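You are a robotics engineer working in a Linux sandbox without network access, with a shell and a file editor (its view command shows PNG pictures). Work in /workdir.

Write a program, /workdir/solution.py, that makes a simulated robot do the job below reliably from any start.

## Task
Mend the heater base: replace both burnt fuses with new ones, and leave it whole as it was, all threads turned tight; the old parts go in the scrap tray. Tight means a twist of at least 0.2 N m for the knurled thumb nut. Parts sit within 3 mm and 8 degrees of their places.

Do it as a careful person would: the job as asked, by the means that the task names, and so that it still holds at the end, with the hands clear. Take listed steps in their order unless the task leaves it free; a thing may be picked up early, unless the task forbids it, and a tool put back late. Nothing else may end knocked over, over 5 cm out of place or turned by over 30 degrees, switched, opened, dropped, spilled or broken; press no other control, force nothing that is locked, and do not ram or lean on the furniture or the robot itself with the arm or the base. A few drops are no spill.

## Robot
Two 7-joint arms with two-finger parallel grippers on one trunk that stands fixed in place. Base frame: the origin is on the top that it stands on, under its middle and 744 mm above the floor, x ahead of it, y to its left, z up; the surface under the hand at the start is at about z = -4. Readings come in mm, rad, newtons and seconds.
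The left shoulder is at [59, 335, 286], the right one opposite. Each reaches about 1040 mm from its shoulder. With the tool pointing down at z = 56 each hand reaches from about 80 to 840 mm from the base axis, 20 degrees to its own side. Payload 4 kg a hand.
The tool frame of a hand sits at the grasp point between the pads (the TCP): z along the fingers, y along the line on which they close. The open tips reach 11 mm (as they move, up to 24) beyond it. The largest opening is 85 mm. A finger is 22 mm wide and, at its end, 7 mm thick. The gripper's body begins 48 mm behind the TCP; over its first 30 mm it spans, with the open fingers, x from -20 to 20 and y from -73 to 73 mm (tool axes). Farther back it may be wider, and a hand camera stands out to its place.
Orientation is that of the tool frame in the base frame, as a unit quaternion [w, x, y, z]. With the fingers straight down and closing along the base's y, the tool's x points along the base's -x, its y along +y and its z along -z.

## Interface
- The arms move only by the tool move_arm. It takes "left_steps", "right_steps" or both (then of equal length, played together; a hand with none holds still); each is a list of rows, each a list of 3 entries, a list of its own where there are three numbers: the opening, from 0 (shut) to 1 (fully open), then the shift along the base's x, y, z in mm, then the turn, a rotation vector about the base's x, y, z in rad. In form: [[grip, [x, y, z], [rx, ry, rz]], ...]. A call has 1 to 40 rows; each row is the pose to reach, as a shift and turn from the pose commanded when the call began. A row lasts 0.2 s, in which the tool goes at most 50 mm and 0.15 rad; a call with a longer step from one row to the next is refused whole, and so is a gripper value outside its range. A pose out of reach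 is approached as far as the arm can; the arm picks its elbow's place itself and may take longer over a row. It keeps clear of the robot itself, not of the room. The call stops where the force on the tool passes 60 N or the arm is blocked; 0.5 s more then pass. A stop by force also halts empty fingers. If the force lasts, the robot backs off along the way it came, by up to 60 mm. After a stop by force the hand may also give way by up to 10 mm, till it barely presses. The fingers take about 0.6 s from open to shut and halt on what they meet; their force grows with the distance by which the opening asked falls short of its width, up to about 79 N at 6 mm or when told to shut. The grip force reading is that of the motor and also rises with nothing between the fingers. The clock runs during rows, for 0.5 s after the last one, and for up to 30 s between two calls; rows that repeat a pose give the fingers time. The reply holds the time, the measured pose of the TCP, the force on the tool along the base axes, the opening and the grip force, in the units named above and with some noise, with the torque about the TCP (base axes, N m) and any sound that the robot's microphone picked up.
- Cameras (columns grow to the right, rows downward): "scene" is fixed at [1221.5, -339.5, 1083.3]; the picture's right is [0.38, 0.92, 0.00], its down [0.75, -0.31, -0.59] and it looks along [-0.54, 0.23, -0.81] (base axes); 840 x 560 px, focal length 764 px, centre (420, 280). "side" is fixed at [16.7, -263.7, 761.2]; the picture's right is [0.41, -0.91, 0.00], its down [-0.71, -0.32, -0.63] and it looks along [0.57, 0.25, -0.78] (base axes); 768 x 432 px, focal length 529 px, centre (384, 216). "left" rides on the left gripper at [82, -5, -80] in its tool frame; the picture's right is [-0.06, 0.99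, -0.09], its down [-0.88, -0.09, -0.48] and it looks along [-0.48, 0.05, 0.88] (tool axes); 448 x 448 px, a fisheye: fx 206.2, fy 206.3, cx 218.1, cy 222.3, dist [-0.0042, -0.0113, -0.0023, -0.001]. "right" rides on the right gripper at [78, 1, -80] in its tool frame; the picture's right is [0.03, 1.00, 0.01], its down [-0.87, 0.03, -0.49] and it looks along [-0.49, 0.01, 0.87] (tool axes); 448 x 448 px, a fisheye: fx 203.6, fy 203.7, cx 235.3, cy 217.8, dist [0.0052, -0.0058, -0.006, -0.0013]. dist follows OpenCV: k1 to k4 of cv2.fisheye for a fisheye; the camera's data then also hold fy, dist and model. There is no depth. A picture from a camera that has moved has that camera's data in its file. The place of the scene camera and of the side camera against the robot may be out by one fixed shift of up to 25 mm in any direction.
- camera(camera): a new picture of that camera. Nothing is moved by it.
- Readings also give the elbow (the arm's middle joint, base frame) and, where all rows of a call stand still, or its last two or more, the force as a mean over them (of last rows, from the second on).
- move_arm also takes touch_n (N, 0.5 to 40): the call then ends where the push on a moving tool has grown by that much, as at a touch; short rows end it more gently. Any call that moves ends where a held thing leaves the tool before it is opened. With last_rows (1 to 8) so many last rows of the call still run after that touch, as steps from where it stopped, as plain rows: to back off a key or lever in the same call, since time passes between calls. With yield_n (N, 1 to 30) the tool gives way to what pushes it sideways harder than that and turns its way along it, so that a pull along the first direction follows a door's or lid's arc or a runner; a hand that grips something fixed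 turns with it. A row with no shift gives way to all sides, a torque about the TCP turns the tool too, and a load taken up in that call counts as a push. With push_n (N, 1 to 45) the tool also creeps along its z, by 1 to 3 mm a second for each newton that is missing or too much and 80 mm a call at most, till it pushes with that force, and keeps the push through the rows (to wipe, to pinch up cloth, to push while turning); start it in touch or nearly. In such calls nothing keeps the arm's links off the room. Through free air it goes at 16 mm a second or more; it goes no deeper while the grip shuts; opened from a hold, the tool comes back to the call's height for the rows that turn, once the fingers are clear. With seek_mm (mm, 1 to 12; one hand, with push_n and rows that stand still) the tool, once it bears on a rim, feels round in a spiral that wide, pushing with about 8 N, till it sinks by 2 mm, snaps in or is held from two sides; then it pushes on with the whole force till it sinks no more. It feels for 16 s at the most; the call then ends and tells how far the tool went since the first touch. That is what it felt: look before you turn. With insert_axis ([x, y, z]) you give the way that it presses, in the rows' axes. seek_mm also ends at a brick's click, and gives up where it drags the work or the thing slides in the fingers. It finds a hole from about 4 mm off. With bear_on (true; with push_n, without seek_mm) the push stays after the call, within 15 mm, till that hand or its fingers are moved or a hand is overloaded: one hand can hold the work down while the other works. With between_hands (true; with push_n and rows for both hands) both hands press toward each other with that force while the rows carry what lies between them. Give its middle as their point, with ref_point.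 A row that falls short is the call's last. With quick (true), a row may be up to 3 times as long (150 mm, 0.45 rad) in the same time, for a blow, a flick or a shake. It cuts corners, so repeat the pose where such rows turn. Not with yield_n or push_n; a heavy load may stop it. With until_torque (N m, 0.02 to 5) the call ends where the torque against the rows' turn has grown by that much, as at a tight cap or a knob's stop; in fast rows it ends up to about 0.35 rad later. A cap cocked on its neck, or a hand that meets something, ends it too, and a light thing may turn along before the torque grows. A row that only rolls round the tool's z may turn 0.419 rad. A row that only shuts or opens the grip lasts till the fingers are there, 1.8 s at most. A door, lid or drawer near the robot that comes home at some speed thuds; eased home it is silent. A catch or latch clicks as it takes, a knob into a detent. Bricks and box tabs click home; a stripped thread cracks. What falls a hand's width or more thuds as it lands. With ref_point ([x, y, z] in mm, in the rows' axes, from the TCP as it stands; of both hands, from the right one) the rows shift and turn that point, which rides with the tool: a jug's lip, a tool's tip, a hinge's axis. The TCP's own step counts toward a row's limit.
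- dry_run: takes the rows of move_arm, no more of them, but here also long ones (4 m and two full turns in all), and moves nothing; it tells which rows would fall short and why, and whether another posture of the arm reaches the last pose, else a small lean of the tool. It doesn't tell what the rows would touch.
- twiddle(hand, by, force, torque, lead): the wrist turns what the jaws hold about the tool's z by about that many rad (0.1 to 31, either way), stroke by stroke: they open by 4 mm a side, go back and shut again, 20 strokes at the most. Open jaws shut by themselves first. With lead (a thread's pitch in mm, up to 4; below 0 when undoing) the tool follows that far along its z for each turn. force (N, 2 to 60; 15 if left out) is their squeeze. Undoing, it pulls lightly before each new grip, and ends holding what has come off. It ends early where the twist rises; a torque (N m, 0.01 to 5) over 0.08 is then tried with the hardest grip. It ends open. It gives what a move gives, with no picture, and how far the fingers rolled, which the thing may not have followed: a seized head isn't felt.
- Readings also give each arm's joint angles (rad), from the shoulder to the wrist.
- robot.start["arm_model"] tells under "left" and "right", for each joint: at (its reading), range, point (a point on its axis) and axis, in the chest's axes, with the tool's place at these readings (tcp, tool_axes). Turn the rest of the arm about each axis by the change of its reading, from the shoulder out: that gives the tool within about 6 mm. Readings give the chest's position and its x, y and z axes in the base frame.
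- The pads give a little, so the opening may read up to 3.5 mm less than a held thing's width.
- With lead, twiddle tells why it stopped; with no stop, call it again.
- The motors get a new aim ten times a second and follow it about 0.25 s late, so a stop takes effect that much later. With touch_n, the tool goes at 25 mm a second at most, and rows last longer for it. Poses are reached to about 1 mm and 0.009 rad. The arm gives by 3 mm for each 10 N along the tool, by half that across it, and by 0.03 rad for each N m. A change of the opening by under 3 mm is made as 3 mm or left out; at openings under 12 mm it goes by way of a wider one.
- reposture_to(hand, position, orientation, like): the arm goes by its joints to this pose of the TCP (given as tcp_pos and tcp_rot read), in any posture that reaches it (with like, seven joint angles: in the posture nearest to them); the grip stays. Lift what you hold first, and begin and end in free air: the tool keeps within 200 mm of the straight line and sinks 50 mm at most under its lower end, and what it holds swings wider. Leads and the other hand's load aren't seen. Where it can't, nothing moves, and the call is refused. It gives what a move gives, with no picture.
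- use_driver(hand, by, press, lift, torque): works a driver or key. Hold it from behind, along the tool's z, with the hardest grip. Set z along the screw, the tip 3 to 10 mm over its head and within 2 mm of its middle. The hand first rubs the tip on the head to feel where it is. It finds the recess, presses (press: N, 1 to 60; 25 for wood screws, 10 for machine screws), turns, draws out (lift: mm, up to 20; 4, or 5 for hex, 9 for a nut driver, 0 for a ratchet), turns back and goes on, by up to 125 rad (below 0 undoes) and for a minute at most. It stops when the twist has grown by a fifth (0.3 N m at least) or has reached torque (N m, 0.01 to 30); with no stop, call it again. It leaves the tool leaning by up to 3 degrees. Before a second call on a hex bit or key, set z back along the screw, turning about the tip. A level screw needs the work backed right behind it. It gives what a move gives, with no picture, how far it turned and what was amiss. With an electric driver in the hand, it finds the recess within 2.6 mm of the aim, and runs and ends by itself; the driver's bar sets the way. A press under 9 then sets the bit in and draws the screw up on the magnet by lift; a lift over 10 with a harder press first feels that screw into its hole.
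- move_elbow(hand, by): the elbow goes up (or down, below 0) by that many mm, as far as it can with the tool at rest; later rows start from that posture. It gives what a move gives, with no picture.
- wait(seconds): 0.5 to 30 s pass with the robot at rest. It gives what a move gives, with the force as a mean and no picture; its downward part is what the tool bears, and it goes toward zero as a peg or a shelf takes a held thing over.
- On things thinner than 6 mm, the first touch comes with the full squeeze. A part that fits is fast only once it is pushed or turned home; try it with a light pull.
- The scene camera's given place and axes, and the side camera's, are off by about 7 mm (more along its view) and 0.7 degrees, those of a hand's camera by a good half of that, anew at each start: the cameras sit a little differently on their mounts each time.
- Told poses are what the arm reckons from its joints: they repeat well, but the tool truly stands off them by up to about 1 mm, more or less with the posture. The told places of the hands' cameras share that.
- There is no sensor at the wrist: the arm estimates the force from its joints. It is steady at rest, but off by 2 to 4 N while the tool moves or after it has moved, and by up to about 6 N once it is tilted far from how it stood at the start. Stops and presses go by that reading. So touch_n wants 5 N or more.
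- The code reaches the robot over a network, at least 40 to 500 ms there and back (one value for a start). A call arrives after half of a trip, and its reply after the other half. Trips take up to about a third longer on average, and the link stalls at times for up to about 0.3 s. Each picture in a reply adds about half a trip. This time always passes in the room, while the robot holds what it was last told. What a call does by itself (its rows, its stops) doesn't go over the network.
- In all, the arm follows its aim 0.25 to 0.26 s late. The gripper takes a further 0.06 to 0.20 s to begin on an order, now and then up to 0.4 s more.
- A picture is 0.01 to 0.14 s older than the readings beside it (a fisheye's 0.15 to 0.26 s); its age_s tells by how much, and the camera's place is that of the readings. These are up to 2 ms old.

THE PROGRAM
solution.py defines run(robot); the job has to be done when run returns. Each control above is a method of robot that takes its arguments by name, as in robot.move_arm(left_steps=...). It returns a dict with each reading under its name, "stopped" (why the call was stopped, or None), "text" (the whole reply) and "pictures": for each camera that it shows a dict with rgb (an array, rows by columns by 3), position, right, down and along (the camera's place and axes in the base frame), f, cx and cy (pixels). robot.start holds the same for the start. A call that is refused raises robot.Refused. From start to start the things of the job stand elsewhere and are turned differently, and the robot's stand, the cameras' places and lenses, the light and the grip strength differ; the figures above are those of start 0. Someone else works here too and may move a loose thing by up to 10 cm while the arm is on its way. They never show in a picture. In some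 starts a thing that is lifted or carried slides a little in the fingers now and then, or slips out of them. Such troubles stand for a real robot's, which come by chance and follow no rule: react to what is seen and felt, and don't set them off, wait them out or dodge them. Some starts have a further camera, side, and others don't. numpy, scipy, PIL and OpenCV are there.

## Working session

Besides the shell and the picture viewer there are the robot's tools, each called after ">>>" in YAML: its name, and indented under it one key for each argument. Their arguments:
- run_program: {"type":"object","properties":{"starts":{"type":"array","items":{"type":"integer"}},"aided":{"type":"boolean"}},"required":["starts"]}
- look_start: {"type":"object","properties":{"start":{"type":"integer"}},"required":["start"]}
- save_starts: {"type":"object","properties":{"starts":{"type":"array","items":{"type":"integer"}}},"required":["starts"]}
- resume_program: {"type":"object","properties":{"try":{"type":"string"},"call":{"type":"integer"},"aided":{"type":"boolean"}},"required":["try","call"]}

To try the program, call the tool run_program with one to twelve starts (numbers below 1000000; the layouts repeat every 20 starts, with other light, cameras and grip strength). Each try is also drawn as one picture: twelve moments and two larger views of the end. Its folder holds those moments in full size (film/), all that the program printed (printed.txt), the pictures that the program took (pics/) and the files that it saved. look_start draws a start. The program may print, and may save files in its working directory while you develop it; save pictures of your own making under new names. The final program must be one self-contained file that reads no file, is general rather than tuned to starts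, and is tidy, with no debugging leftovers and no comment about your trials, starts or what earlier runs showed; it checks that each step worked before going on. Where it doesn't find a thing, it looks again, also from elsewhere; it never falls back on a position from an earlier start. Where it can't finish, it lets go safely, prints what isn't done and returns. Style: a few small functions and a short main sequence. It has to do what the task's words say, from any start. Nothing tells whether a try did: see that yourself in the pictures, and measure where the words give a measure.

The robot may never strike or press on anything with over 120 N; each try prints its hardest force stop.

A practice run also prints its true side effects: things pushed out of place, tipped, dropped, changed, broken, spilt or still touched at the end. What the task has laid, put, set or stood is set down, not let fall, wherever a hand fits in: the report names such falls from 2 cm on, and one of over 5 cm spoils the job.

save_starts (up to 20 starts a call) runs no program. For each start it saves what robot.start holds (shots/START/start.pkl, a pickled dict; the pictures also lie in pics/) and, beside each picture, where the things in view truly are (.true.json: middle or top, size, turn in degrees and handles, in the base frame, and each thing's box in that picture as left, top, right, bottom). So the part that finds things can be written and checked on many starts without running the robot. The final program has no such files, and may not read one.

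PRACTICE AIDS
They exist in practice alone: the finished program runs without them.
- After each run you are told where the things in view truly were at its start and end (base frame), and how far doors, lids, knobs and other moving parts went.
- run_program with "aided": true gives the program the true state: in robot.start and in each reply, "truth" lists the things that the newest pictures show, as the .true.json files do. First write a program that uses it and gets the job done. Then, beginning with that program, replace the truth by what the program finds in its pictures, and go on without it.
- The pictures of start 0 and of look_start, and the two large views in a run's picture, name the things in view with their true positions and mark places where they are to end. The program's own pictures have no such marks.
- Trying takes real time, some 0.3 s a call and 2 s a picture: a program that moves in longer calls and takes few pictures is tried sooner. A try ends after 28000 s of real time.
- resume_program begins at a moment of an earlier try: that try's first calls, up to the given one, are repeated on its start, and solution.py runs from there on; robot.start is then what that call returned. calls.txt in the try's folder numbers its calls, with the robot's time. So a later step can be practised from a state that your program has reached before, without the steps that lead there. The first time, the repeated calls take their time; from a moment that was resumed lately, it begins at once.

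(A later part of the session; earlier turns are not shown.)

>>> run_program:
  starts: [104,107,113,116,117,118,114,119]
  aided: true

```text
start 104: the program ran to its end; ended at 657 s after 330 calls; force stops 0; side effects: none; picture: runs/023_start104/film.png
truly, at the start (base frame, mm): clamp bar middle [290.0, 80.0, 38.0], turned -139.0 degrees; new fuse middle [526.0, 295.0, 2.0], turned 7.0 degrees; new fuse middle [494.0, 106.0, 2.0], turned -4.0 degrees; knurled thumb nut middle [290.0, 80.0, 51.0], turned 46.0 degrees; burnt fuse middle [275.0, 98.0, 33.0], turned -139.0 degrees; scrap tray top [146.0, -54.0, -2.0], turned -132.0 degrees; leaflet middle [517.0, -80.0, 135.0], turned -141.0 degrees; coffee maker heater base middle [315.0, 102.0, 32.0], turned -139.0 degrees; scrap tray middle [146.0, -54.0, 9.0], turned -132.0 degrees
truly, at the end (base frame, mm): clamp bar middle [289.0, 81.0, 38.0], turned -140.0 degrees; new fuse middle [526.0, 295.0, 2.0], turned 7.0 degrees; new fuse middle [494.0, 106.0, 2.0], turned -4.0 degrees; knurled thumb nut middle [278.0, 102.0, 51.0], turned -87.0 degrees; burnt fuse middle [275.0, 98.0, 32.0], turned -139.0 degrees; scrap tray top [146.0, -54.0, -2.0], turned -132.0 degrees; coffee maker heater base middle [314.0, 102.0, 32.0], turned -139.0 degrees; scrap tray middle [146.0, -54.0, 9.0], turned -132.0 degrees; leaflet middle [517.0, -80.0, 135.0], turned -141.0 degrees
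#137 thumb nut: it slipped out of the fingers
#251 thumb nut: it is not found
#257 thumb nut: the fingers met it
#263 thumb nut: the fingers met it
#269 thumb nut: the fingers met it
#275 thumb nut: the fingers met it
#281 thumb nut: the fingers met it
#287 thumb nut: the fingers met it
#293 thumb nut: the fingers met it
#299 thumb nut: the fingers met it
#305 thumb nut: the fingers met it
#311 thumb nut: the fingers met it
#317 thumb nut: the fingers met it
#323 thumb nut: the fingers met it
#329 thumb nut: the fingers met it
#329 stopped, as the thumb nut could not be moved; not done: set_aside thumb nut, set_aside clamp bar, scrap burnt fuse, scrap burnt fuse, insert new fuse, insert new fuse, insert clamp bar, screw_on thumb nut

start 107: the program ran to its end; ended at 1432 s after 661 calls; force stops 0; side effects: none; picture: runs/023_start107/film.png
truly, at the start (base frame, mm): clamp bar middle [418.0, 41.0, 42.0], turned -167.0 degrees; new fuse middle [604.0, 158.0, 4.0], turned 100.0 degrees; new fuse middle [452.0, -70.0, 4.0], turned -173.0 degrees; knurled thumb nut middle [418.0, 41.0, 58.0], turned 122.0 degrees; scrap tray top [173.0, -61.0, -1.0], turned -163.0 degrees; leaflet middle [460.0, -217.0, 134.0], turned -164.0 degrees; coffee maker heater base middle [452.0, 49.0, 36.0], turned -167.0 degrees; scrap tray middle [173.0, -61.0, 10.0], turned -163.0 degrees
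truly, at the end (base frame, mm): clamp bar middle [417.0, 41.0, 42.0], turned -168.0 degrees; new fuse middle [412.0, 65.0, 36.0], turned 12.0 degrees; knurled thumb nut middle [417.0, 41.0, 56.0], turned -101.0 degrees; burnt fuse middle [180.0, -87.0, 8.0], turned -180.0 degrees; burnt fuse middle [164.0, -37.0, 8.0], turned 90.0 degrees; scrap tray top [173.0, -61.0, -1.0], turned -163.0 degrees; coffee maker heater base middle [452.0, 49.0, 36.0], turned -168.0 degrees; leaflet middle [460.0, -217.0, 134.0], turned -164.0 degrees; scrap tray middle [173.0, -61.0, 10.0], turned -163.0 degrees
#139 thumb nut: it slipped out of the fingers
#231 clamp bar: it slipped out of the fingers
#278 burnt fuse: it slipped out of the fingers
#342 burnt fuse: it slipped out of the fingers
#348 burnt fuse: it is back in its seat
#386 new fuse: it slipped out of the fingers
#437 new fuse: it slipped out of the fingers

start 113: the program ran to its end; ended at 2630 s after 1412 calls; force stops 1, the hardest at 60 N; side effects: none; picture: runs/023_start113/film.png
truly, at the start (base frame, mm): clamp bar middle [266.0, 39.0, 42.0], turned -142.0 degrees; new fuse middle [486.0, 102.0, 6.0], turned 34.0 degrees; new fuse middle [570.0, 144.0, 6.0], turned 148.0 degrees; knurled thumb nut middle [266.0, 39.0, 56.0], turned 24.0 degrees; burnt fuse middle [252.0, 57.0, 37.0], turned -142.0 degrees; scrap tray top [100.0, -110.0, 1.0], turned -140.0 degrees; leaflet middle [506.0, -82.0, 122.0], turned -146.0 degrees; coffee maker heater base middle [292.0, 60.0, 36.0], turned -142.0 degrees; scrap tray middle [100.0, -110.0, 13.0], turned -140.0 degrees
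truly, at the end (base frame, mm): clamp bar middle [353.0, 251.0, 3.0], turned -38.0 degrees; new fuse middle [252.0, 58.0, 37.0], turned 37.0 degrees; new fuse middle [472.0, 18.0, 6.0], turned -41.0 degrees; knurled thumb nut middle [447.0, 155.0, 4.0], turned -144.0 degrees; burnt fuse middle [122.0, -131.0, 13.0], turned 60.0 degrees; burnt fuse middle [90.0, -99.0, 10.0], turned -55.0 degrees; scrap tray top [100.0, -110.0, 1.0], turned -140.0 degrees; coffee maker heater base middle [292.0, 60.0, 36.0], turned -143.0 degrees; leaflet middle [506.0, -82.0, 122.0], turned -146.0 degrees; scrap tray middle [100.0, -110.0, 13.0], turned -140.0 degrees
#140 thumb nut: it slipped out of the fingers
#200 clamp bar: it slipped out of the fingers
#245 clamp bar: the fingers missed it
#366 burnt fuse: it slipped out of the fingers
#382 burnt fuse: the fingers missed it
#406 burnt fuse: the fingers missed it
#430 burnt fuse: the fingers missed it
#455 burnt fuse: the fingers missed it
#479 burnt fuse: the fingers missed it
#517 burnt fuse: it is not seen where it lay
#571 burnt fuse: it slipped out of the fingers
#642 new fuse: it slipped out of the fingers
#673 new fuse: stopped in row 2 (left hand): the force on the tool passed its limit at 60 N (the readings are from after the stop); the commanded pose is now the measured one
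#795 new fuse: it slipped out of the fingers
#879 new fuse: it is not found
#890 new fuse: the fingers missed it
#966 new fuse: it is not found
#977 new fuse: the fingers missed it
#1053 new fuse: it is not found
#1064 new fuse: the fingers missed it
#1140 new fuse: it is not found
#1151 new fuse: the fingers missed it
#1227 new fuse: it is not found
#1238 new fuse: the fingers missed it
#1314 new fuse: it is not found
#1325 new fuse: the fingers missed it
#1401 new fuse: it is not found
#1412 new fuse: the fingers missed it
#1412 stopped, as the new fuse could not be moved; not done: insert new fuse, insert clamp bar, screw_on thumb nut

start 116: the program ran to its end; ended at 697 s after 303 calls; force stops 0; side effects: none; picture: runs/023_start116/film.png
truly, at the start (base frame, mm): clamp bar middle [432.0, 38.0, 41.0], turned -173.0 degrees; new fuse middle [790.0, 50.0, 4.0], turned -1.0 degrees; new fuse middle [723.0, 23.0, 4.0], turned 153.0 degrees; knurled thumb nut middle [432.0, 38.0, 54.0], turned -173.0 degrees; burnt fuse middle [429.0, 62.0, 35.0], turned -173.0 degrees; burnt fuse middle [435.0, 15.0, 35.0], turned -173.0 degrees; scrap tray top [198.0, -81.0, -1.0], turned 171.0 degrees; leaflet middle [512.0, -220.0, 136.0], turned -171.0 degrees; coffee maker heater base middle [466.0, 43.0, 34.0], turned -173.0 degrees; scrap tray middle [198.0, -81.0, 10.0], turned 171.0 degrees
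truly, at the end (base frame, mm): clamp bar middle [432.0, 38.0, 41.0], turned -172.0 degrees; new fuse middle [790.0, 50.0, 4.0], turned -1.0 degrees; new fuse middle [723.0, 23.0, 4.0], turned 153.0 degrees; knurled thumb nut middle [432.0, 38.0, 59.0], turned 58.0 degrees; burnt fuse middle [429.0, 61.0, 35.0], turned -172.0 degrees; scrap tray top [198.0, -81.0, -1.0], turned 171.0 degrees; coffee maker heater base middle [466.0, 43.0, 34.0], turned -172.0 degrees; leaflet middle [512.0, -220.0, 136.0], turned -171.0 degrees; scrap tray middle [198.0, -81.0, 10.0], turned 171.0 degrees
#137 thumb nut: it slipped out of the fingers
#269 thumb nut: the fingers missed it
#290 thumb nut: the fingers missed it
  avg = a.mean(axis, **keepdims_kw)
  ret = um.true_divide(
solution.py:333: RuntimeWarning: Degrees of freedom <= 0 for slice
  across = np.linalg.eigh(np.cov(points[:, :2].T))[1][:, 0]
  c *= np.true_divide(1, fact)
  c *= np.true_divide(1, fact)
solution.py:334: RuntimeWarning: Mean of empty slice.
  return Place(points.mean(0), np.arctan2(across[1], across[0]), cloud=points - points.mean(0))
#303 CRASH ValueError('zero-size array to reduction operation maximum which has no identity')

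start 117: the program ran to its end; ended at 2591 s after 1340 calls; force stops 0; side effects: cm base was pushed out of place; cm base hangs over the edge; picture: runs/023_start117/film.png
truly, at the start (base frame, mm): clamp bar middle [263.0, 127.0, 40.0], turned -91.0 degrees; new fuse middle [287.0, 349.0, 3.0], turned -13.0 degrees; new fuse middle [139.0, 173.0, 3.0], turned -82.0 degrees; knurled thumb nut middle [263.0, 127.0, 54.0], turned 154.0 degrees; burnt fuse middle [286.0, 127.0, 34.0], turned -91.0 degrees; scrap tray top [161.0, -109.0, -2.0], turned -87.0 degrees; leaflet middle [475.0, -9.0, 132.0], turned -91.0 degrees; coffee maker heater base middle [263.0, 161.0, 33.0], turned -91.0 degrees; scrap tray middle [161.0, -109.0, 9.0], turned -87.0 degrees
truly, at the end (base frame, mm): clamp bar middle [473.0, -469.0, 33.0], turned 53.0 degrees; new fuse middle [287.0, 349.0, 3.0], turned -13.0 degrees; new fuse middle [139.0, 173.0, 3.0], turned -82.0 degrees; knurled thumb nut middle [304.0, -108.0, 1.0], turned -76.0 degrees; burnt fuse middle [497.0, -450.0, 22.0], turned 147.0 degrees; burnt fuse middle [471.0, -490.0, 22.0], turned 147.0 degrees; scrap tray top [161.0, -109.0, -2.0], turned -87.0 degrees; leaflet middle [490.0, -10.0, 132.0], turned -92.0 degrees; scrap tray middle [161.0, -109.0, 9.0], turned -87.0 degrees
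#138 thumb nut: it slipped out of the fingers
#162 thumb nut: it did not come to rest
#373 thumb nut: it does not come to lie well
#420 clamp bar: it slipped out of the fingers
#556 clamp bar: it is not found
#567 clamp bar: the fingers missed it
#691 clamp bar: it is not found
#702 clamp bar: the fingers missed it
#800 clamp bar: it is not found
#811 clamp bar: the fingers missed it
#938 clamp bar: it is not found
#949 clamp bar: the fingers missed it
#1073 clamp bar: it is not found
#1084 clamp bar: the fingers missed it
#1209 clamp bar: it is not found
#1220 clamp bar: the fingers missed it
#1329 clamp bar: it is not found
#1340 clamp bar: the fingers missed it
#1340 stopped, as the clamp bar could not be moved; not done: set_aside clamp bar, scrap burnt fuse, scrap burnt fuse, insert new fuse, insert new fuse, insert clamp bar, screw_on thumb nut

start 118: the program ran to its end; ended at 1200 s after 646 calls; force stops 0; side effects: none; picture: runs/023_start118/film.png
truly, at the start (base frame, mm): clamp bar middle [350.0, -70.0, 45.0], turned -102.0 degrees; new fuse middle [253.0, 200.0, 6.0], turned -42.0 degrees; new fuse middle [367.0, 171.0, 6.0], turned 163.0 degrees; knurled thumb nut middle [350.0, -70.0, 58.0], turned -102.0 degrees; burnt fuse middle [326.0, -65.0, 38.0], turned -102.0 degrees; scrap tray top [332.0, -236.0, 0.0], turned -91.0 degrees; coffee maker heater base middle [357.0, -35.0, 38.0], turned -102.0 degrees; leaflet middle [615.0, -97.0, 134.0], turned -107.0 degrees; scrap tray middle [332.0, -236.0, 11.0], turned -91.0 degrees
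truly, at the end (base frame, mm): clamp bar middle [349.0, -71.0, 44.0], turned -103.0 degrees; new fuse middle [373.0, -76.0, 38.0], turned -103.0 degrees; new fuse middle [325.0, -65.0, 38.0], turned -103.0 degrees; knurled thumb nut middle [349.0, -70.0, 58.0], turned -121.0 degrees; burnt fuse middle [369.0, -238.0, 9.0], turned -156.0 degrees; burnt fuse middle [321.0, -231.0, 12.0], turned 60.0 degrees; scrap tray top [335.0, -236.0, 0.0], turned -90.0 degrees; coffee maker heater base middle [357.0, -35.0, 38.0], turned -102.0 degrees; scrap tray middle [335.0, -236.0, 11.0], turned -90.0 degrees; leaflet middle [615.0, -97.0, 134.0], turned -107.0 degrees
#144 thumb nut: it slipped out of the fingers
#191 clamp bar: it slipped out of the fingers
#197 clamp bar: it is back in its seat
#235 burnt fuse: it slipped out of the fingers
#302 burnt fuse: it slipped out of the fingers
#369 new fuse: it slipped out of the fingers
#437 new fuse: it slipped out of the fingers
#451 new fuse: it is not seen where it lay

start 114: the program ran to its end; ended at 1097 s after 512 calls; force stops 0; side effects: cm burnt1 was dropped, not set down; picture: runs/023_start114/film.png
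truly, at the start (base frame, mm): clamp bar middle [224.0, 199.0, 40.0], turned -99.0 degrees; new fuse middle [298.0, 398.0, 5.0], turned -23.0 degrees; new fuse middle [241.0, 419.0, 5.0], turned 175.0 degrees; knurled thumb nut middle [224.0, 199.0, 54.0], turned 43.0 degrees; burnt fuse middle [202.0, 203.0, 35.0], turned -99.0 degrees; scrap tray top [178.0, 22.0, 0.0], turned -77.0 degrees; leaflet middle [511.0, 114.0, 120.0], turned -95.0 degrees; scrap tray middle [178.0, 22.0, 12.0], turned -77.0 degrees; coffee maker heater base middle [229.0, 231.0, 34.0], turned -99.0 degrees
truly, at the end (base frame, mm): clamp bar middle [376.0, 253.0, 2.0], turned -39.0 degrees; new fuse middle [298.0, 398.0, 5.0], turned -23.0 degrees; new fuse middle [241.0, 419.0, 5.0], turned 175.0 degrees; knurled thumb nut middle [352.0, 132.0, 3.0], turned -110.0 degrees; burnt fuse middle [179.0, 147.0, 22.0], turned -101.0 degrees; burnt fuse middle [245.0, 196.0, 35.0], turned -99.0 degrees; scrap tray top [178.0, 22.0, 0.0], turned -77.0 degrees; coffee maker heater base middle [229.0, 232.0, 34.0], turned -99.0 degrees; scrap tray middle [178.0, 22.0, 12.0], turned -77.0 degrees; leaflet middle [511.0, 114.0, 120.0], turned -95.0 degrees
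#139 thumb nut: it slipped out of the fingers
#205 burnt fuse: it slipped out of the fingers
#320 burnt fuse: it is not found
#331 burnt fuse: the fingers missed it
#347 burnt fuse: the fingers missed it
#372 burnt fuse: the fingers missed it
#397 burnt fuse: the fingers missed it
#422 burnt fuse: the fingers missed it
#447 burnt fuse: the fingers missed it
#472 burnt fuse: the fingers missed it
#497 burnt fuse: the fingers missed it
#507 burnt fuse: the arm fell short of a pose
#508 burnt fuse: the arm fell short of a pose
#509 burnt fuse: the arm fell short of a pose
#510 burnt fuse: the arm fell short of a pose
#511 burnt fuse: the arm fell short of a pose
#511 stopped, as the burnt fuse could not be moved; not done: scrap burnt fuse, scrap burnt fuse, insert new fuse, insert new fuse, insert clamp bar, screw_on thumb nut

start 119: the program ran to its end; ended at 1548 s after 722 calls; force stops 0; side effects: cm bar is still touched; picture: runs/023_start119/film.png
truly, at the start (base frame, mm): clamp bar middle [254.0, 248.0, 44.0], turned -98.0 degrees; new fuse middle [264.0, 438.0, 7.0], turned 16.0 degrees; new fuse middle [223.0, 574.0, 7.0], turned 78.0 degrees; knurled thumb nut middle [254.0, 248.0, 57.0], turned -98.0 degrees; burnt fuse middle [277.0, 245.0, 38.0], turned -98.0 degrees; scrap tray top [194.0, -27.0, 3.0], turned -114.0 degrees; leaflet middle [478.0, 228.0, 123.0], turned -110.0 degrees; scrap tray middle [194.0, -27.0, 14.0], turned -114.0 degrees; coffee maker heater base middle [259.0, 282.0, 38.0], turned -98.0 degrees
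truly, at the end (base frame, mm): clamp bar middle [253.0, 250.0, 92.0], turned -98.0 degrees; new fuse middle [278.0, 246.0, 39.0], turned -98.0 degrees; new fuse middle [231.0, 252.0, 39.0], turned -98.0 degrees; knurled thumb nut middle [401.0, -132.0, 6.0], turned 7.0 degrees; burnt fuse middle [176.0, -16.0, 11.0], turned -136.0 degrees; burnt fuse middle [221.0, -36.0, 11.0], turned -60.0 degrees; scrap tray top [194.0, -27.0, 3.0], turned -114.0 degrees; coffee maker heater base middle [259.0, 283.0, 38.0], turned -98.0 degrees; leaflet middle [478.0, 228.0, 123.0], turned -110.0 degrees; scrap tray middle [194.0, -27.0, 14.0], turned -114.0 degrees
#137 thumb nut: it slipped out of the fingers
#194 thumb nut: it is not found
#233 clamp bar: it slipped out of the fingers
#239 clamp bar: it is back in its seat
#271 burnt fuse: it slipped out of the fingers
#277 burnt fuse: it is back in its seat
#353 new fuse: it slipped out of the fingers
#369 new fuse: the fingers missed it
#464 new fuse: it slipped out of the fingers
#518 clamp bar: it did not go into its seat
#519 clamp bar: the arm fell short of a pose
#547 clamp bar: it did not go into its seat
#548 clamp bar: the arm fell short of a pose
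#576 clamp bar: it did not go into its seat
#577 clamp bar: the arm fell short of a pose
#605 clamp bar: it did not go into its seat
#606 clamp bar: the arm fell short of a pose
#634 clamp bar: it did not go into its seat
#635 clamp bar: the arm fell short of a pose
#663 clamp bar: it did not go into its seat
#664 clamp bar: the arm fell short of a pose
#692 clamp bar: it did not go into its seat
#693 clamp bar: the arm fell short of a pose
#721 clamp bar: it did not go into its seat
#721 stopped, as the clamp bar could not be moved; not done: insert clamp bar, screw_on thumb nut
```

```bash
cd /workdir; cat short.py | head -20; python3 short.py runs/023_start117/log.txt 125 170 | cut -c1-220
```

```text
import sys,re
for l in open(sys.argv[1]):
    l=l.rstrip()
    l=re.sub(r'call<|follow<shift<|<genexpr><|reposture<|look<','',l)
    l=re.sub(r'stopped in row \d+ \(\w+ hand\): ','',l).replace(', ',' ')
    m=re.match(r'#(\d+)',l)
    if m: n=int(m.group(1))
    if len(sys.argv)>2:
        if int(sys.argv[2])<=n<=int(sys.argv[3]): print(l[:330])
    elif not m or not re.search(r'(\] |\]|TOUCH| pic .*)$',l): print(('' if m else '%d '%n)+l[:330])
#125 r follow<grip<stroke t298 [263.2 126.3 74.9] F [-0.9 0.1 0.2] Mz -0.05 w 25.3 36.7 q3,7 [0.229 -0.801]
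#126 r screw t302 [262.8 126.5 75.6] F [-0.4 0.9 -1.2] Mz 0.06 w 25.3 36.8 q3,7 [-0.298 0.784]
#127 r follow<grip<stroke t303 [263.1 125.9 75.4] F [-0.3 -0.3 -1.0] Mz 0.08 w 40.0 0.1 q3,7 [-0.298 0.784]
#128 r screw t307 [263.0 125.7 75.1] F [0.2 -1.3 0.4] Mz -0.01 w 40.0 0.0 q3,7 [0.241 -0.794]
#129 r follow<grip<stroke t308 [263.3 126.4 74.9] F [0.6 -0.7 0.8] Mz 0.1 w 25.3 37.1 q3,7 [0.241 -0.794]
#130 r screw t312 [262.4 126.9 75.3] F [-0.9 2.5 -1.3] Mz -0.02 w 25.3 36.9 q3,7 [-0.293 0.784]
#131 r comes_off t313 [262.6 126.5 81.8] F [-0.2 2.5 -4.0] Mz 0.01 w 25.3 36.7 q3,7 [-0.3 0.792]
#132 pic right comes_off<unscrew<unseat
lift test 0.49 0.21
#133 r follow<rise<unscrew t315 [263.6 125.9 128.1] F [-0.1 0.0 -0.9] Mz -0.1 w 25.3 36.5 q3,7 [-0.325 0.81]
#134 pic scene fixed_views<free_spots<set_aside<move
#135 pic side fixed_views<free_spots<set_aside<move
#136 r travel<approach t317 [263.4 126.2 130.3] F [0.5 -1.1 -1.1] Mz 0.05 w 25.3 36.8 q3,7 [-0.026 0.997]
DROP thumb nut [272.35  51.74 130.14]
#137 r travel<approach t320 [274.0 36.7 129.6] F [-0.2 0.5 -0.5] Mz -0.1 w 0.0 28.8 q3,7 [-0.049 1.094]
#138 r holds<travel t321 [274.0 36.7 129.6] F [-0.2 0.4 -0.4] Mz -0.1 w 0.0 28.7 q3,7 [-0.049 1.094]
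>>> thumb nut: it slipped out of the fingers
#139 r travel<approach t324 [263.3 160.2 187.2] F [0.9 -1.0 0.1] Mz 0.09 w 0.0 28.9 q3,7 [-0.052 1.979]
#140 pic right look_round<rummage<findings
#141 r travel<approach t331 [263.5 159.8 187.4] F [-0.6 0.1 0.9] Mz 0.09 w 0.0 28.7 q3,7 [-0.016 0.007]
#142 pic right look_round<rummage<findings
#143 r travel<approach t338 [263.3 160.0 187.7] F [1.5 -0.3 1.3] Mz 0.0 w 0.0 29.3 q3,7 [0.033 -1.974]
#144 pic right look_round<rummage<findings
rummage 0.9467725
rummage thumb nut <[283.12  62.51  19.57] -107.9 0.967> [65.5  21.48 26.14] ERR [-1.88 -2.49] 77 tilt 90
fetch right [283.69  72.85  50.69] cost 13.4 yaw -362 pitch 0.00 width 26 [54.8  21.95 34.54]
#145 r travel<approach t347 [283.5 72.8 106.1] F [0.4 0.3 1.7] Mz -0.01 w 0.0 29.0 q3,7 [-0.037 0.429]
#146 r follow<grip<grasp t349 [283.5 72.8 106.0] F [0.2 0.5 1.7] Mz 0.01 w 38.0 0.1 q3,7 [-0.035 0.429]
#147 r <genexpr> t350 [284.1 72.9 76.1] F [1.3 -0.6 -0.6] Mz -0.07 w 38.0 0.0 q3,7 [-0.037 0.426]
#148 r <genexpr> t351 [283.5 72.4 66.9] F [1.0 -1.2 0.4] Mz 0.18 w 38.0 0.1 q3,7 [-0.04 0.429]
#149 r <genexpr> t353 [283.6 73.4 50.9] F [0.9 -0.2 0.5] Mz 0.02 w 38.0 0.1 q3,7 [-0.035 0.421]
#150 r follow<grip<grasp t354 [283.7 73.6 51.2] F [1.0 0.3 1.3] Mz 0.09 w 21.6 36.6 q3,7 [-0.035 0.421]
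#151 r follow<rise<grasp t356 [283.5 73.3 105.8] F [0.8 -0.6 0.5] Mz -0.1 w 21.6 36.5 q3,7 [-0.026 0.436]
#152 pic scene fixed_views<free_spots<set_aside<fetch
#153 pic side fixed_views<free_spots<set_aside<fetch
#154 r travel<approach t364 [354.0 -45.9 167.2] F [1.0 1.2 0.5] Mz -0.03 w 21.6 37.0 q3,7 [-0.037 0.351]
#155 r travel<approach t366 [370.4 -170.7 215.6] F [2.2 1.1 -0.3] Mz -0.07 w 21.6 37.1 q3,7 [-0.002 0.297]
#156 r travel<approach t368 [337.8 -278.5 250.1] F [1.6 0.1 0.0] Mz -0.07 w 21.6 36.9 q3,7 [0.133 0.227]
#157 r travel<approach t370 [393.2 -412.2 205.6] F [-0.3 1.0 0.0] Mz 0.1 w 21.6 36.7 q3,7 [0.007 0.147]
#158 r travel<approach t372 [370.7 -574.7 148.3] F [0.3 0.4 -0.1] Mz 0.02 w 21.6 36.7 q3,7 [-0.005 0.063]
#159 r travel<approach t374 [260.9 -717.9 81.2] F [2.1 -0.3 -0.1] Mz 0.06 w 21.6 36.3 q3,7 [0.009 0.014]
#160 r <genexpr> t377 [261.2 -717.9 42.1] F [-0.2 0.9 -0.1] Mz 0.12 w 21.6 37.2 q3,7 [0.017 0.007]
#161 r <genexpr> t378 [261.2 -718.4 31.6] F [0.2 0.3 0.5] Mz 0.13 w 21.6 37.2 q3,7 [0.019 0.007]
#162 r <genexpr> t382 [260.3 -717.5 0.8] F [1.4 -0.7 -1.2] Mz -0.02 w 21.6 36.6 q3,7 [0.007 0.023]
>>> thumb nut: it did not come to rest
#163 r follow<rise<free_hands t384 [260.6 -717.8 56.1] F [0.3 0.8 -1.3] Mz -0.07 w 21.6 36.3 q3,7 [0.014 0.021]
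#164 pic scene fixed_views<free_spots<set_aside<free_hands
#165 pic side fixed_views<free_spots<set_aside<free_hands
#166 r travel<approach t394 [385.0 -611.4 69.1] F [0.6 -0.1 -0.8] Mz 0.11 w 21.6 37.2 q3,7 [0.003 0.141]
#167 r travel<approach t395 [459.0 -468.1 80.8] F [-0.3 0.0 -0.8] Mz 0.05 w 21.6 36.7 q3,7 [-0.005 0.274]
#168 r <genexpr> t398 [458.4 -469.4 42.3] F [1.2 -0.7 1.2] Mz 0.0 w 21.6 36.8 q3,7 [-0.005 0.284]
#169 r <genexpr> t399 [460.1 -469.1 35.8] F [-0.3 0.6 1.0] Mz 0.17 w 21.6 36.6 q3,7 [-0.007 0.283] TOUCH
#170 r follow<grip<release t400 [460.1 -469.1 36.0] F [-0.1 0.6 1.3] Mz 0.19 w 32.4 0.1 q3,7 [-0.009 0.283]
```

```bash
cd /workdir && python3 short.py runs/023_start119/log.txt 495 550 | cut -c1-220
```

```text
#495 r travel<approach t1140 [277.0 244.8 116.0] F [-0.2 1.1 0.5] Mz 0.24 w 0.0 30.4 q3,7 [0.01 -1.337]
#496 r <genexpr> t1142 [277.7 244.7 88.4] F [-0.2 0.7 -0.5] Mz 0.19 w 0.0 30.5 q3,7 [0.016 -1.339]
#497 r <genexpr> t1143 [277.6 244.5 78.7] F [-0.6 -0.1 1.0] Mz 0.22 w 0.0 31.1 q3,7 [0.016 -1.339]
#498 r <genexpr> t1146 [277.6 244.9 71.1] F [-0.1 -0.8 1.8] Mz 0.27 w 0.0 27.4 q3,7 [0.014 -1.333] TOUCH
feel new fuse 0.2
#499 r follow<rise<feel_top t1147 [277.3 244.9 126.0] F [-1.8 -0.7 -0.1] Mz 0.19 w 0.0 30.9 q3,7 [0.016 -1.333]
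#500 r travel<approach t1150 [221.4 88.0 118.7] F [-1.2 0.8 -0.4] Mz 0.11 w 0.0 30.5 q3,7 [-0.019 -0.684]
#501 pic right close_findings<locate
close clamp bar <[256.71 106.42  -1.6 ] -158.6 0.974> 1.0 ERR [-0.29 -0.58] -1 tilt 0 patch ERR [-0.66 -0.89] -1 tilt 0
#502 r follow<grip<pick_up t1153 [221.3 88.1 118.3] F [-1.3 0.8 -0.5] Mz 0.08 w 40.0 0.1 q3,7 [-0.019 -0.684]
#503 r travel<approach t1158 [256.7 106.2 79.6] F [-1.9 0.8 0.5] Mz 0.11 w 40.0 0.1 q3,7 [-0.014 0.777]
#504 pic right pick_up<take<move
again clamp bar <[256.87 107.02  -1.6 ] -158.6 0.974> 1.0 ERR [-0.13  0.02] -1 tilt 0
#505 r follow<grip<grasp t1160 [256.7 106.2 79.6] F [-1.7 0.2 -0.3] Mz 0.15 w 36.0 0.1 q3,7 [-0.017 0.784]
#506 r <genexpr> t1162 [256.4 106.8 48.2] F [-1.3 0.5 1.3] Mz 0.24 w 36.0 0.0 q3,7 [-0.021 0.777]
#507 r <genexpr> t1164 [257.1 107.2 37.7] F [-0.2 1.1 -0.1] Mz 0.14 w 36.0 0.0 q3,7 [-0.021 0.777]
#508 r <genexpr> t1166 [257.4 107.2 24.9] F [-1.1 0.0 1.4] Mz 0.21 w 36.0 0.1 q3,7 [-0.024 0.782]
#509 r follow<grip<grasp t1168 [257.3 107.2 25.0] F [-1.0 0.5 1.1] Mz 0.19 w 24.4 18.5 q3,7 [-0.023 0.782]
#510 r follow<rise<grasp t1170 [256.7 107.2 80.0] F [-1.0 0.4 -0.4] Mz -0.02 w 24.4 19.5 q3,7 [-0.014 0.794]
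#511 r travel<approach t1172 [255.9 106.7 130.3] F [-1.8 0.8 0.8] Mz -0.05 w 24.4 19.0 q3,7 [0.016 0.813]
#512 r travel<approach t1175 [253.5 248.1 130.0] F [-0.3 0.0 0.2] Mz -0.11 w 24.4 18.9 q3,7 [-0.052 1.735]
#513 r travel<approach t1177 [254.2 247.4 119.4] F [-0.6 -0.4 0.8] Mz 0.36 w 24.4 19.3 q3,7 [-0.054 1.733]
#514 pic right hover_over_seat<offer<insert
heater [-0.41 -0.57] 0.61
#515 r <genexpr> t1179 [254.0 248.5 103.2] F [0.5 1.4 0.4] Mz 0.15 w 24.4 18.5 q3,7 [-0.056 1.73]
#516 r <genexpr> t1180 [253.4 248.4 92.7] F [-0.4 0.2 1.2] Mz 0.25 w 24.4 18.9 q3,7 [-0.054 1.724]
#517 r <genexpr> t1184 [254.0 248.9 64.9] F [-1.7 -0.4 3.0] Mz 0.13 w 24.4 18.5 q3,7 [-0.059 1.723]
fit clamp bar [-0.57  0.17 -0.04]
#518 r offer t1186 [254.3 249.0 60.4] F [-2.6 -4.2 15.2] Mz 0.22 w 24.4 18.9 q3,7 [-0.063 1.723]
fit clamp bar [-0.71  0.45 -4.54]
>>> clamp bar: it did not go into its seat
#519 r follow<rise<free_hands t1188 [253.9 248.7 106.4] F [-2.1 -0.1 -1.2] Mz 0.24 w 24.4 18.6 q3,7 [-0.047 1.735]
>>> clamp bar: the arm fell short of a pose
#520 r follow<rise<free_hands t1191 [253.7 249.0 161.3] F [-1.7 0.4 0.6] Mz 0.1 w 24.4 18.4 q3,7 [-0.059 1.731]
#521 pic scene fixed_views<free_spots<set_aside<free_hands
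#522 pic side fixed_views<free_spots<set_aside<free_hands
#523 r travel<approach t1195 [183.9 108.1 80.1] F [-1.1 -0.4 0.0] Mz -0.04 w 24.4 18.5 q3,7 [0.003 1.201]
#524 r <genexpr> t1198 [183.6 107.9 40.8] F [-0.7 1.1 0.5] Mz 0.32 w 24.4 18.9 q3,7 [0.003 1.187]
#525 r <genexpr> t1199 [184.6 107.6 31.1] F [-1.7 1.9 1.1] Mz 0.18 w 24.4 18.8 q3,7 [-0.002 1.187]
#526 r <genexpr> t1201 [184.5 108.0 22.3] F [-1.2 -0.2 2.0] Mz 0.16 w 24.4 18.2 q3,7 [-0.003 1.183] TOUCH
#527 r follow<grip<release t1203 [184.6 108.1 22.2] F [-1.0 0.1 1.3] Mz 0.15 w 34.8 0.1 q3,7 [-0.003 1.183]
#528 r follow<rise<release t1204 [184.5 107.6 77.9] F [-0.1 1.8 1.1] Mz -0.07 w 34.8 0.0 q3,7 [-0.016 1.175]
#529 r travel<approach t1207 [203.7 73.4 118.7] F [0.0 1.3 -0.9] Mz 0.03 w 34.8 0.0 q3,7 [-0.028 0.855]
#530 pic right close_findings<locate
close clamp bar <[184.34 108.4   -1.6 ] -128.7 0.974> 0.99 ERR [-0.66  0.4 ] -1 tilt 0 patch ERR [ 0.18 -0.47] -1 tilt 0
#531 r follow<grip<pick_up t1209 [203.7 73.4 118.6] F [0.1 1.2 -0.8] Mz 0.04 w 40.0 0.1 q3,7 [-0.028 0.857]
#532 r travel<approach t1211 [183.8 108.5 79.9] F [-0.4 -0.3 0.0] Mz 0.06 w 40.0 0.0 q3,7 [-0.054 1.136]
#533 pic right pick_up<take<move
again clamp bar <[184.23 108.24  -1.6 ] -128.8 0.974> 0.99 ERR [-0.77  0.24] -1 tilt 0
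#534 r follow<grip<grasp t1213 [183.8 108.3 80.0] F [-0.4 -0.3 0.1] Mz 0.03 w 36.0 0.1 q3,7 [-0.054 1.134]
#535 r <genexpr> t1215 [184.4 108.3 47.9] F [-0.3 1.4 1.5] Mz 0.24 w 36.0 0.1 q3,7 [-0.049 1.117]
#536 r <genexpr> t1216 [184.3 108.3 38.0] F [-1.0 0.2 1.1] Mz 0.27 w 36.0 0.1 q3,7 [-0.047 1.117]
#537 r <genexpr> t1218 [184.3 108.1 24.2] F [-0.7 2.2 0.7] Mz 0.08 w 36.0 0.0 q3,7 [-0.035 1.141]
#538 r follow<grip<grasp t1220 [184.3 108.2 24.5] F [-0.8 2.2 0.6] Mz 0.08 w 24.4 18.0 q3,7 [-0.035 1.141]
#539 r follow<rise<grasp t1222 [184.2 108.2 79.8] F [0.7 2.0 -1.5] Mz 0.11 w 24.4 18.6 q3,7 [-0.052 1.138]
#540 r travel<approach t1224 [184.5 108.3 130.2] F [0.5 1.2 0.4] Mz 0.19 w 24.4 18.9 q3,7 [-0.068 1.138]
#541 r travel<approach t1227 [254.4 248.3 130.0] F [0.3 1.4 0.1] Mz 0.0 w 24.4 18.5 q3,7 [-0.042 1.735]
#542 r travel<approach t1228 [253.6 248.5 119.6] F [-1.0 1.4 0.7] Mz 0.23 w 24.4 18.9 q3,7 [-0.044 1.731]
#543 pic right hover_over_seat<offer<insert
heater [-0.39 -0.42] 0.61
#544 r <genexpr> t1230 [253.5 248.7 102.1] F [0.6 1.1 0.1] Mz 0.15 w 24.4 18.6 q3,7 [-0.047 1.735]
#545 r <genexpr> t1231 [253.5 249.0 92.1] F [-1.0 2.0 0.4] Mz 0.2 w 24.4 19.1 q3,7 [-0.047 1.726]
#546 r <genexpr> t1235 [253.9 249.0 65.0] F [-1.1 0.6 2.5] Mz 0.2 w 24.4 18.6 q3,7 [-0.051 1.723]
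fit clamp bar [-0.27  0.34  0.56]
#547 r offer t1237 [254.2 249.4 60.3] F [-0.9 -4.6 14.0] Mz 0.25 w 24.4 19.0 q3,7 [-0.052 1.723]
fit clamp bar [-0.71  0.58 -4.14]
>>> clamp bar: it did not go into its seat
#548 r follow<rise<free_hands t1239 [253.2 248.3 106.1] F [-0.7 0.6 -0.8] Mz 0.08 w 24.4 18.1 q3,7 [-0.038 1.733]
>>> clamp bar: the arm fell short of a pose
#549 r follow<rise<free_hands t1242 [253.6 248.2 161.2] F [-0.5 0.3 0.4] Mz 0.22 w 24.4 18.2 q3,7 [-0.051 1.73]
#550 pic scene fixed_views<free_spots<set_aside<free_hands
```

View /workdir/runs/023_start117/film.png

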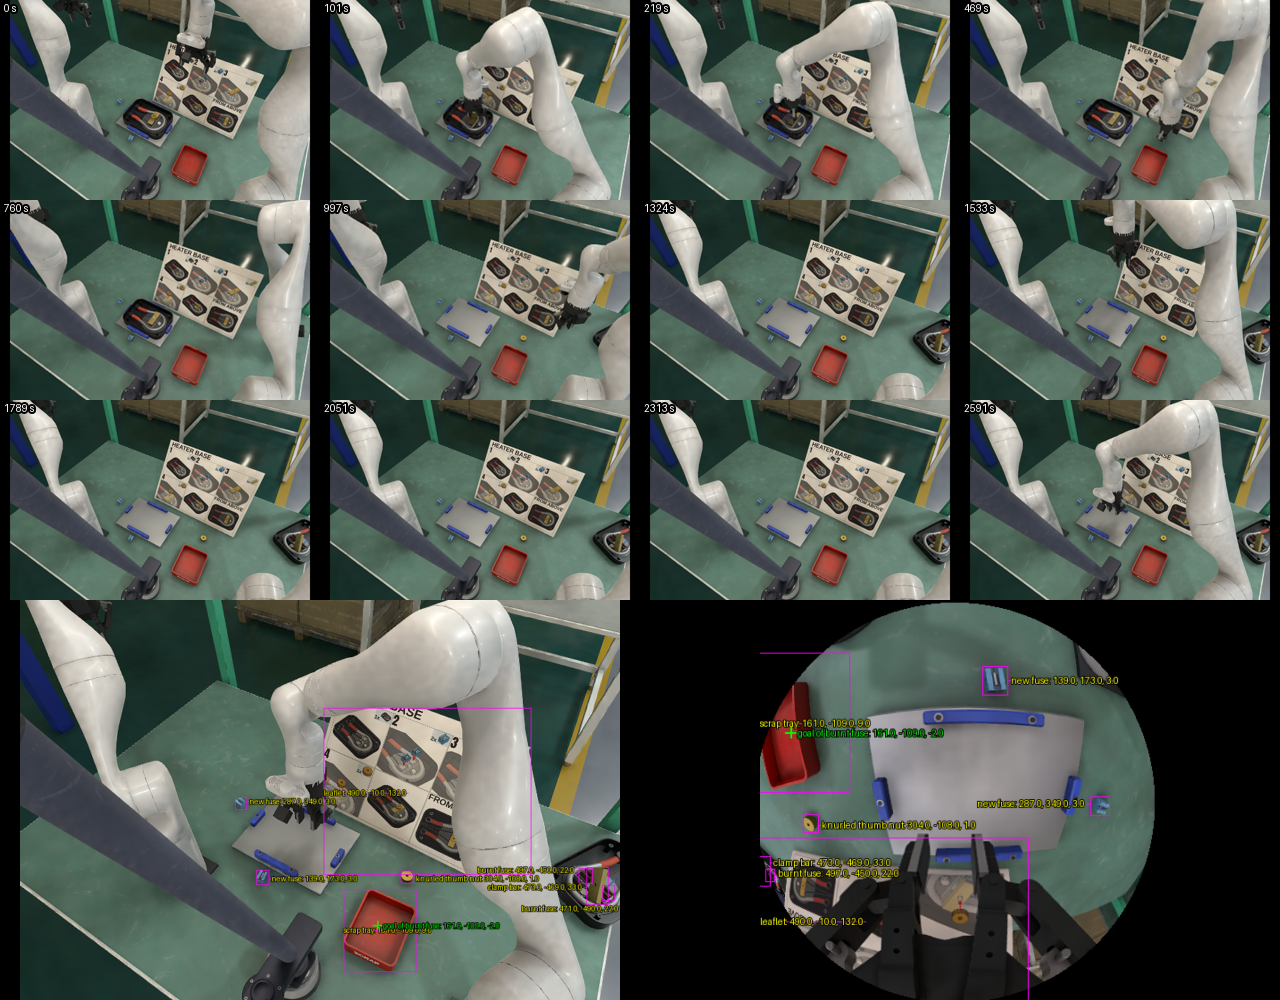

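```bash
cd /workdir && python3 short.py runs/023_start114/log.txt 496 512 | cut -c1-250; echo; python3 short.py runs/023_start116/log.txt 133 146 | cut -c1-200;  python3 short.py runs/023_start116/log.txt | tail -32 | cut -c1-200
```

```text
#496 r follow<grip<release t1071 [187.4 149.9 59.8] F [-1.0 -0.3 -0.1] Mz -0.02 w 10.8 0.1 q3,7 [0.031 2.068]
#497 r follow<rise<release t1073 [187.6 149.9 115.0] F [-2.0 -2.0 -0.8] Mz 0.09 w 10.8 0.0 q3,7 [0.019 2.056]
>>> burnt fuse: the fingers missed it
#498 r follow<grip<rake t1074 [187.6 149.9 114.6] F [-2.2 -1.9 -0.9] Mz 0.14 w 0.0 71.0 q3,7 [0.019 2.056]
#499 r travel<approach t1076 [177.7 146.4 103.7] F [-0.1 -0.9 -0.4] Mz -0.01 w 0.0 70.8 q3,7 [0.014 2.347]
#500 r <genexpr> t1078 [178.7 146.9 72.1] F [-0.7 0.2 2.2] Mz 0.06 w 0.0 70.9 q3,7 [0.0 2.349]
#501 r <genexpr> t1079 [177.0 146.1 63.1] F [-0.6 -1.1 1.0] Mz -0.01 w 0.0 70.7 q3,7 [0.003 2.339]
#502 r <genexpr> t1080 [177.8 146.8 59.7] F [-0.3 -1.2 1.6] Mz 0.0 w 0.0 70.6 q3,7 [0.0 2.337] TOUCH
#503 r rake t1081 [177.8 146.8 59.6] F [-0.4 -2.1 4.5] Mz 0.0 w 0.0 70.6 q3,7 [-0.002 2.335]
#504 r rake t1086 [180.8 206.6 58.0] F [-1.0 -2.7 -0.6] Mz 0.08 w 0.0 71.6 q3,7 [-0.012 2.307]
#505 r rake t1090 [183.3 265.1 58.8] F [-2.2 -1.2 0.6] Mz 0.1 w 0.0 70.0 q3,7 [-0.002 2.297]
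#506 r rake t1092 [185.1 281.3 60.4] F [-2.0 -1.7 -0.5] Mz 0.14 w 0.0 70.5 q3,7 [-0.005 2.293]
#507 r follow<rise<rake t1093 [184.5 281.6 95.3] F [-1.7 -0.7 -0.9] Mz 0.16 w 0.0 71.2 q3,7 [-0.014 2.288] right hand out of reach approached as far as the arm can: row 3 (row 3: the arm would meet the other arm; short by 3.0 mm and 0.0 rad)
>>> burnt fuse: the arm fell short of a pose
#508 r follow<rise<free_hands t1094 [184.5 281.6 95.2] F [-1.7 -0.7 -0.6] Mz 0.17 w 0.0 70.2 q3,7 [-0.012 2.29] right hand out of reach approached as far as the arm can: row 1 (row 1: the arm would meet the other arm; short by 5.0 mm and 0.0 rad)
>>> burnt fuse: the arm fell short of a pose
#509 r follow<rise<free_hands t1095 [184.5 281.6 95.2] F [-1.7 -0.7 -0.6] Mz 0.16 w 0.0 70.7 q3,7 [-0.012 2.29] right hand out of reach approached as far as the arm can: row 1 (row 1: the arm would meet the other arm; short by 5.0 mm and 0.0 rad)
>>> burnt fuse: the arm fell short of a pose
#510 r follow<rise<free_hands t1096 [184.5 281.6 95.2] F [-1.7 -0.7 -0.6] Mz 0.16 w 0.0 70.8 q3,7 [-0.012 2.29] right hand out of reach approached as far as the arm can: row 1 (row 1: the arm would meet the other arm; short by 5.0 mm and 0.0 rad)
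>>> burnt fuse: the arm fell short of a pose
#511 r follow<rise<free_hands t1097 [184.5 281.6 95.2] F [-1.7 -0.8 -0.7] Mz 0.16 w 0.0 70.7 q3,7 [-0.012 2.29] right hand out of reach approached as far as the arm can: row 1 (row 1: the arm would meet the other arm; short by 5.0 mm and 0.0 rad)
>>> burnt fuse: the arm fell short of a pose
>>> stopped as the burnt fuse could not be moved; not done: scrap burnt fuse scrap burnt fuse insert new fuse insert new fuse insert clamp bar screw_on thumb nut
#512 r follow<rise<free_hands t1097 [184.5 281.6 95.2] F [-1.7 -0.8 -0.7] Mz 0.16 w 0.0 70.7 q3,7 [-0.012 2.29] right hand out of reach approached as far as the arm can: row 1 (row 1: the arm would meet the other arm; short by 5.0 mm and 0.0 rad)

#133 l follow<rise<unscrew t343 [432.5 37.2 129.3] F [0.6 1.0 0.3] Mz 0.1 w 25.9 92.6 q3,7 [0.29 -0.81]
#134 pic scene fixed_views<free_spots<set_aside<move
#135 pic side fixed_views<free_spots<set_aside<move
DROP thumb nut [432.46  37.48 130.  ]
#136 l travel<approach t347 [431.9 38.1 130.1] F [0.6 0.7 1.6] Mz -0.02 w 0.0 70.0 q3,7 [0.29 -0.81]
#137 r holds<travel t348 [425.1 -175.1 349.4] F [-1.0 -1.0 0.0] Mz -0.11 w 85.1 0.0 q3,7 [-0.031 1.895]
>>> thumb nut: it slipped out of the fingers
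#138 l travel<approach t353 [465.5 42.7 189.2] F [0.4 0.1 1.6] Mz 0.09 w 0.0 71.6 q3,7 [0.024 -1.974]
#139 pic left look_round<rummage<findings
#140 l travel<approach t360 [465.3 42.5 189.3] F [0.7 1.1 0.5] Mz 0.06 w 0.0 70.4 q3,7 [-0.019 0.003]
#141 pic left look_round<rummage<findings
#142 l travel<approach t367 [465.1 42.2 189.3] F [0.5 2.1 1.7] Mz -0.01 w 0.0 70.8 q3,7 [-0.061 1.979]
#143 pic left look_round<rummage<findings
rummage 0.11315573
#144 l travel<give_way t370 [498.7 250.0 243.9] F [1.3 -0.2 2.3] Mz 0.17 w 0.0 71.0 q3,7 [-0.031 1.995]
#145 l travel<give_way t372 [437.2 427.8 290.4] F [0.9 0.4 2.1] Mz -0.13 w 0.0 70.8 q3,7 [-0.019 2.009]
#146 l travel<give_way t374 [314.0 537.6 325.5] F [1.4 -0.2 1.9] Mz 0.17 w 0.0 70.4 q3,7 [0.072 2.016]
303          ~~~~^^^^^
303   File "solution.py" line 1280 in run
303     move(room *steps[0])
303     ~~~~^^^^^^^^^^^^^^^^^
303   File "solution.py" line 1262 in move
303     (unseat if part.seated else take)(room part)
303     ~~~~~~~~~~~~~~~~~~~~~~~~~~~~~~~~~^^^^^^^^^^^^
303   File "solution.py" line 1050 in take
303     (roll_over if part.toppled and berthed else fetch)(room part)
303     ~~~~~~~~~~~~~~~~~~~~~~~~~~~~~~~~~~~~~~~~~~~~~~~~~~^^^^^^^^^^^^
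303   File "solution.py" line 964 in fetch
303     choice = best_tool(room room.arms lambda tool: bite(room part tool)[1],
303                        part.place.yaw + np.arange(24) * np.pi / 12 PITCHES -60 if part.astray else -14,
303                        lambda tool: bite(room part tool)[0])
303   File "solution.py" line 735 in best_tool
303     drawbacks = 10 * abs(tools[: 2 0]) + [drawback(tool) for tool in tools]
303                                             ~~~~~~~~^^^^^^
303   File "solution.py" line 966 in <lambda>
303     lambda tool: bite(room part tool)[0])
303                  ~~~~^^^^^^^^^^^^^^^^^^
303   File "solution.py" line 946 in bite
303     width = max(np.ptp(y) - 3 part.size[0])
303                 ~~~~~~^^^
303     return _methods._ptp(a axis=axis out=out **kwargs)
303            ~~~~~~~~~~~~~^^^^^^^^^^^^^^^^^^^^^^^^^^^^^^^^^
303     umr_maximum(a axis None out keepdims),
303     ~~~~~~~~~~~^^^^^^^^^^^^^^^^^^^^^^^^^^^^^^
303 ValueError: zero-size array to reduction operation maximum which has no identity
303 
303 >>> CRASH ValueError('zero-size array to reduction operation maximum which has no identity')
```

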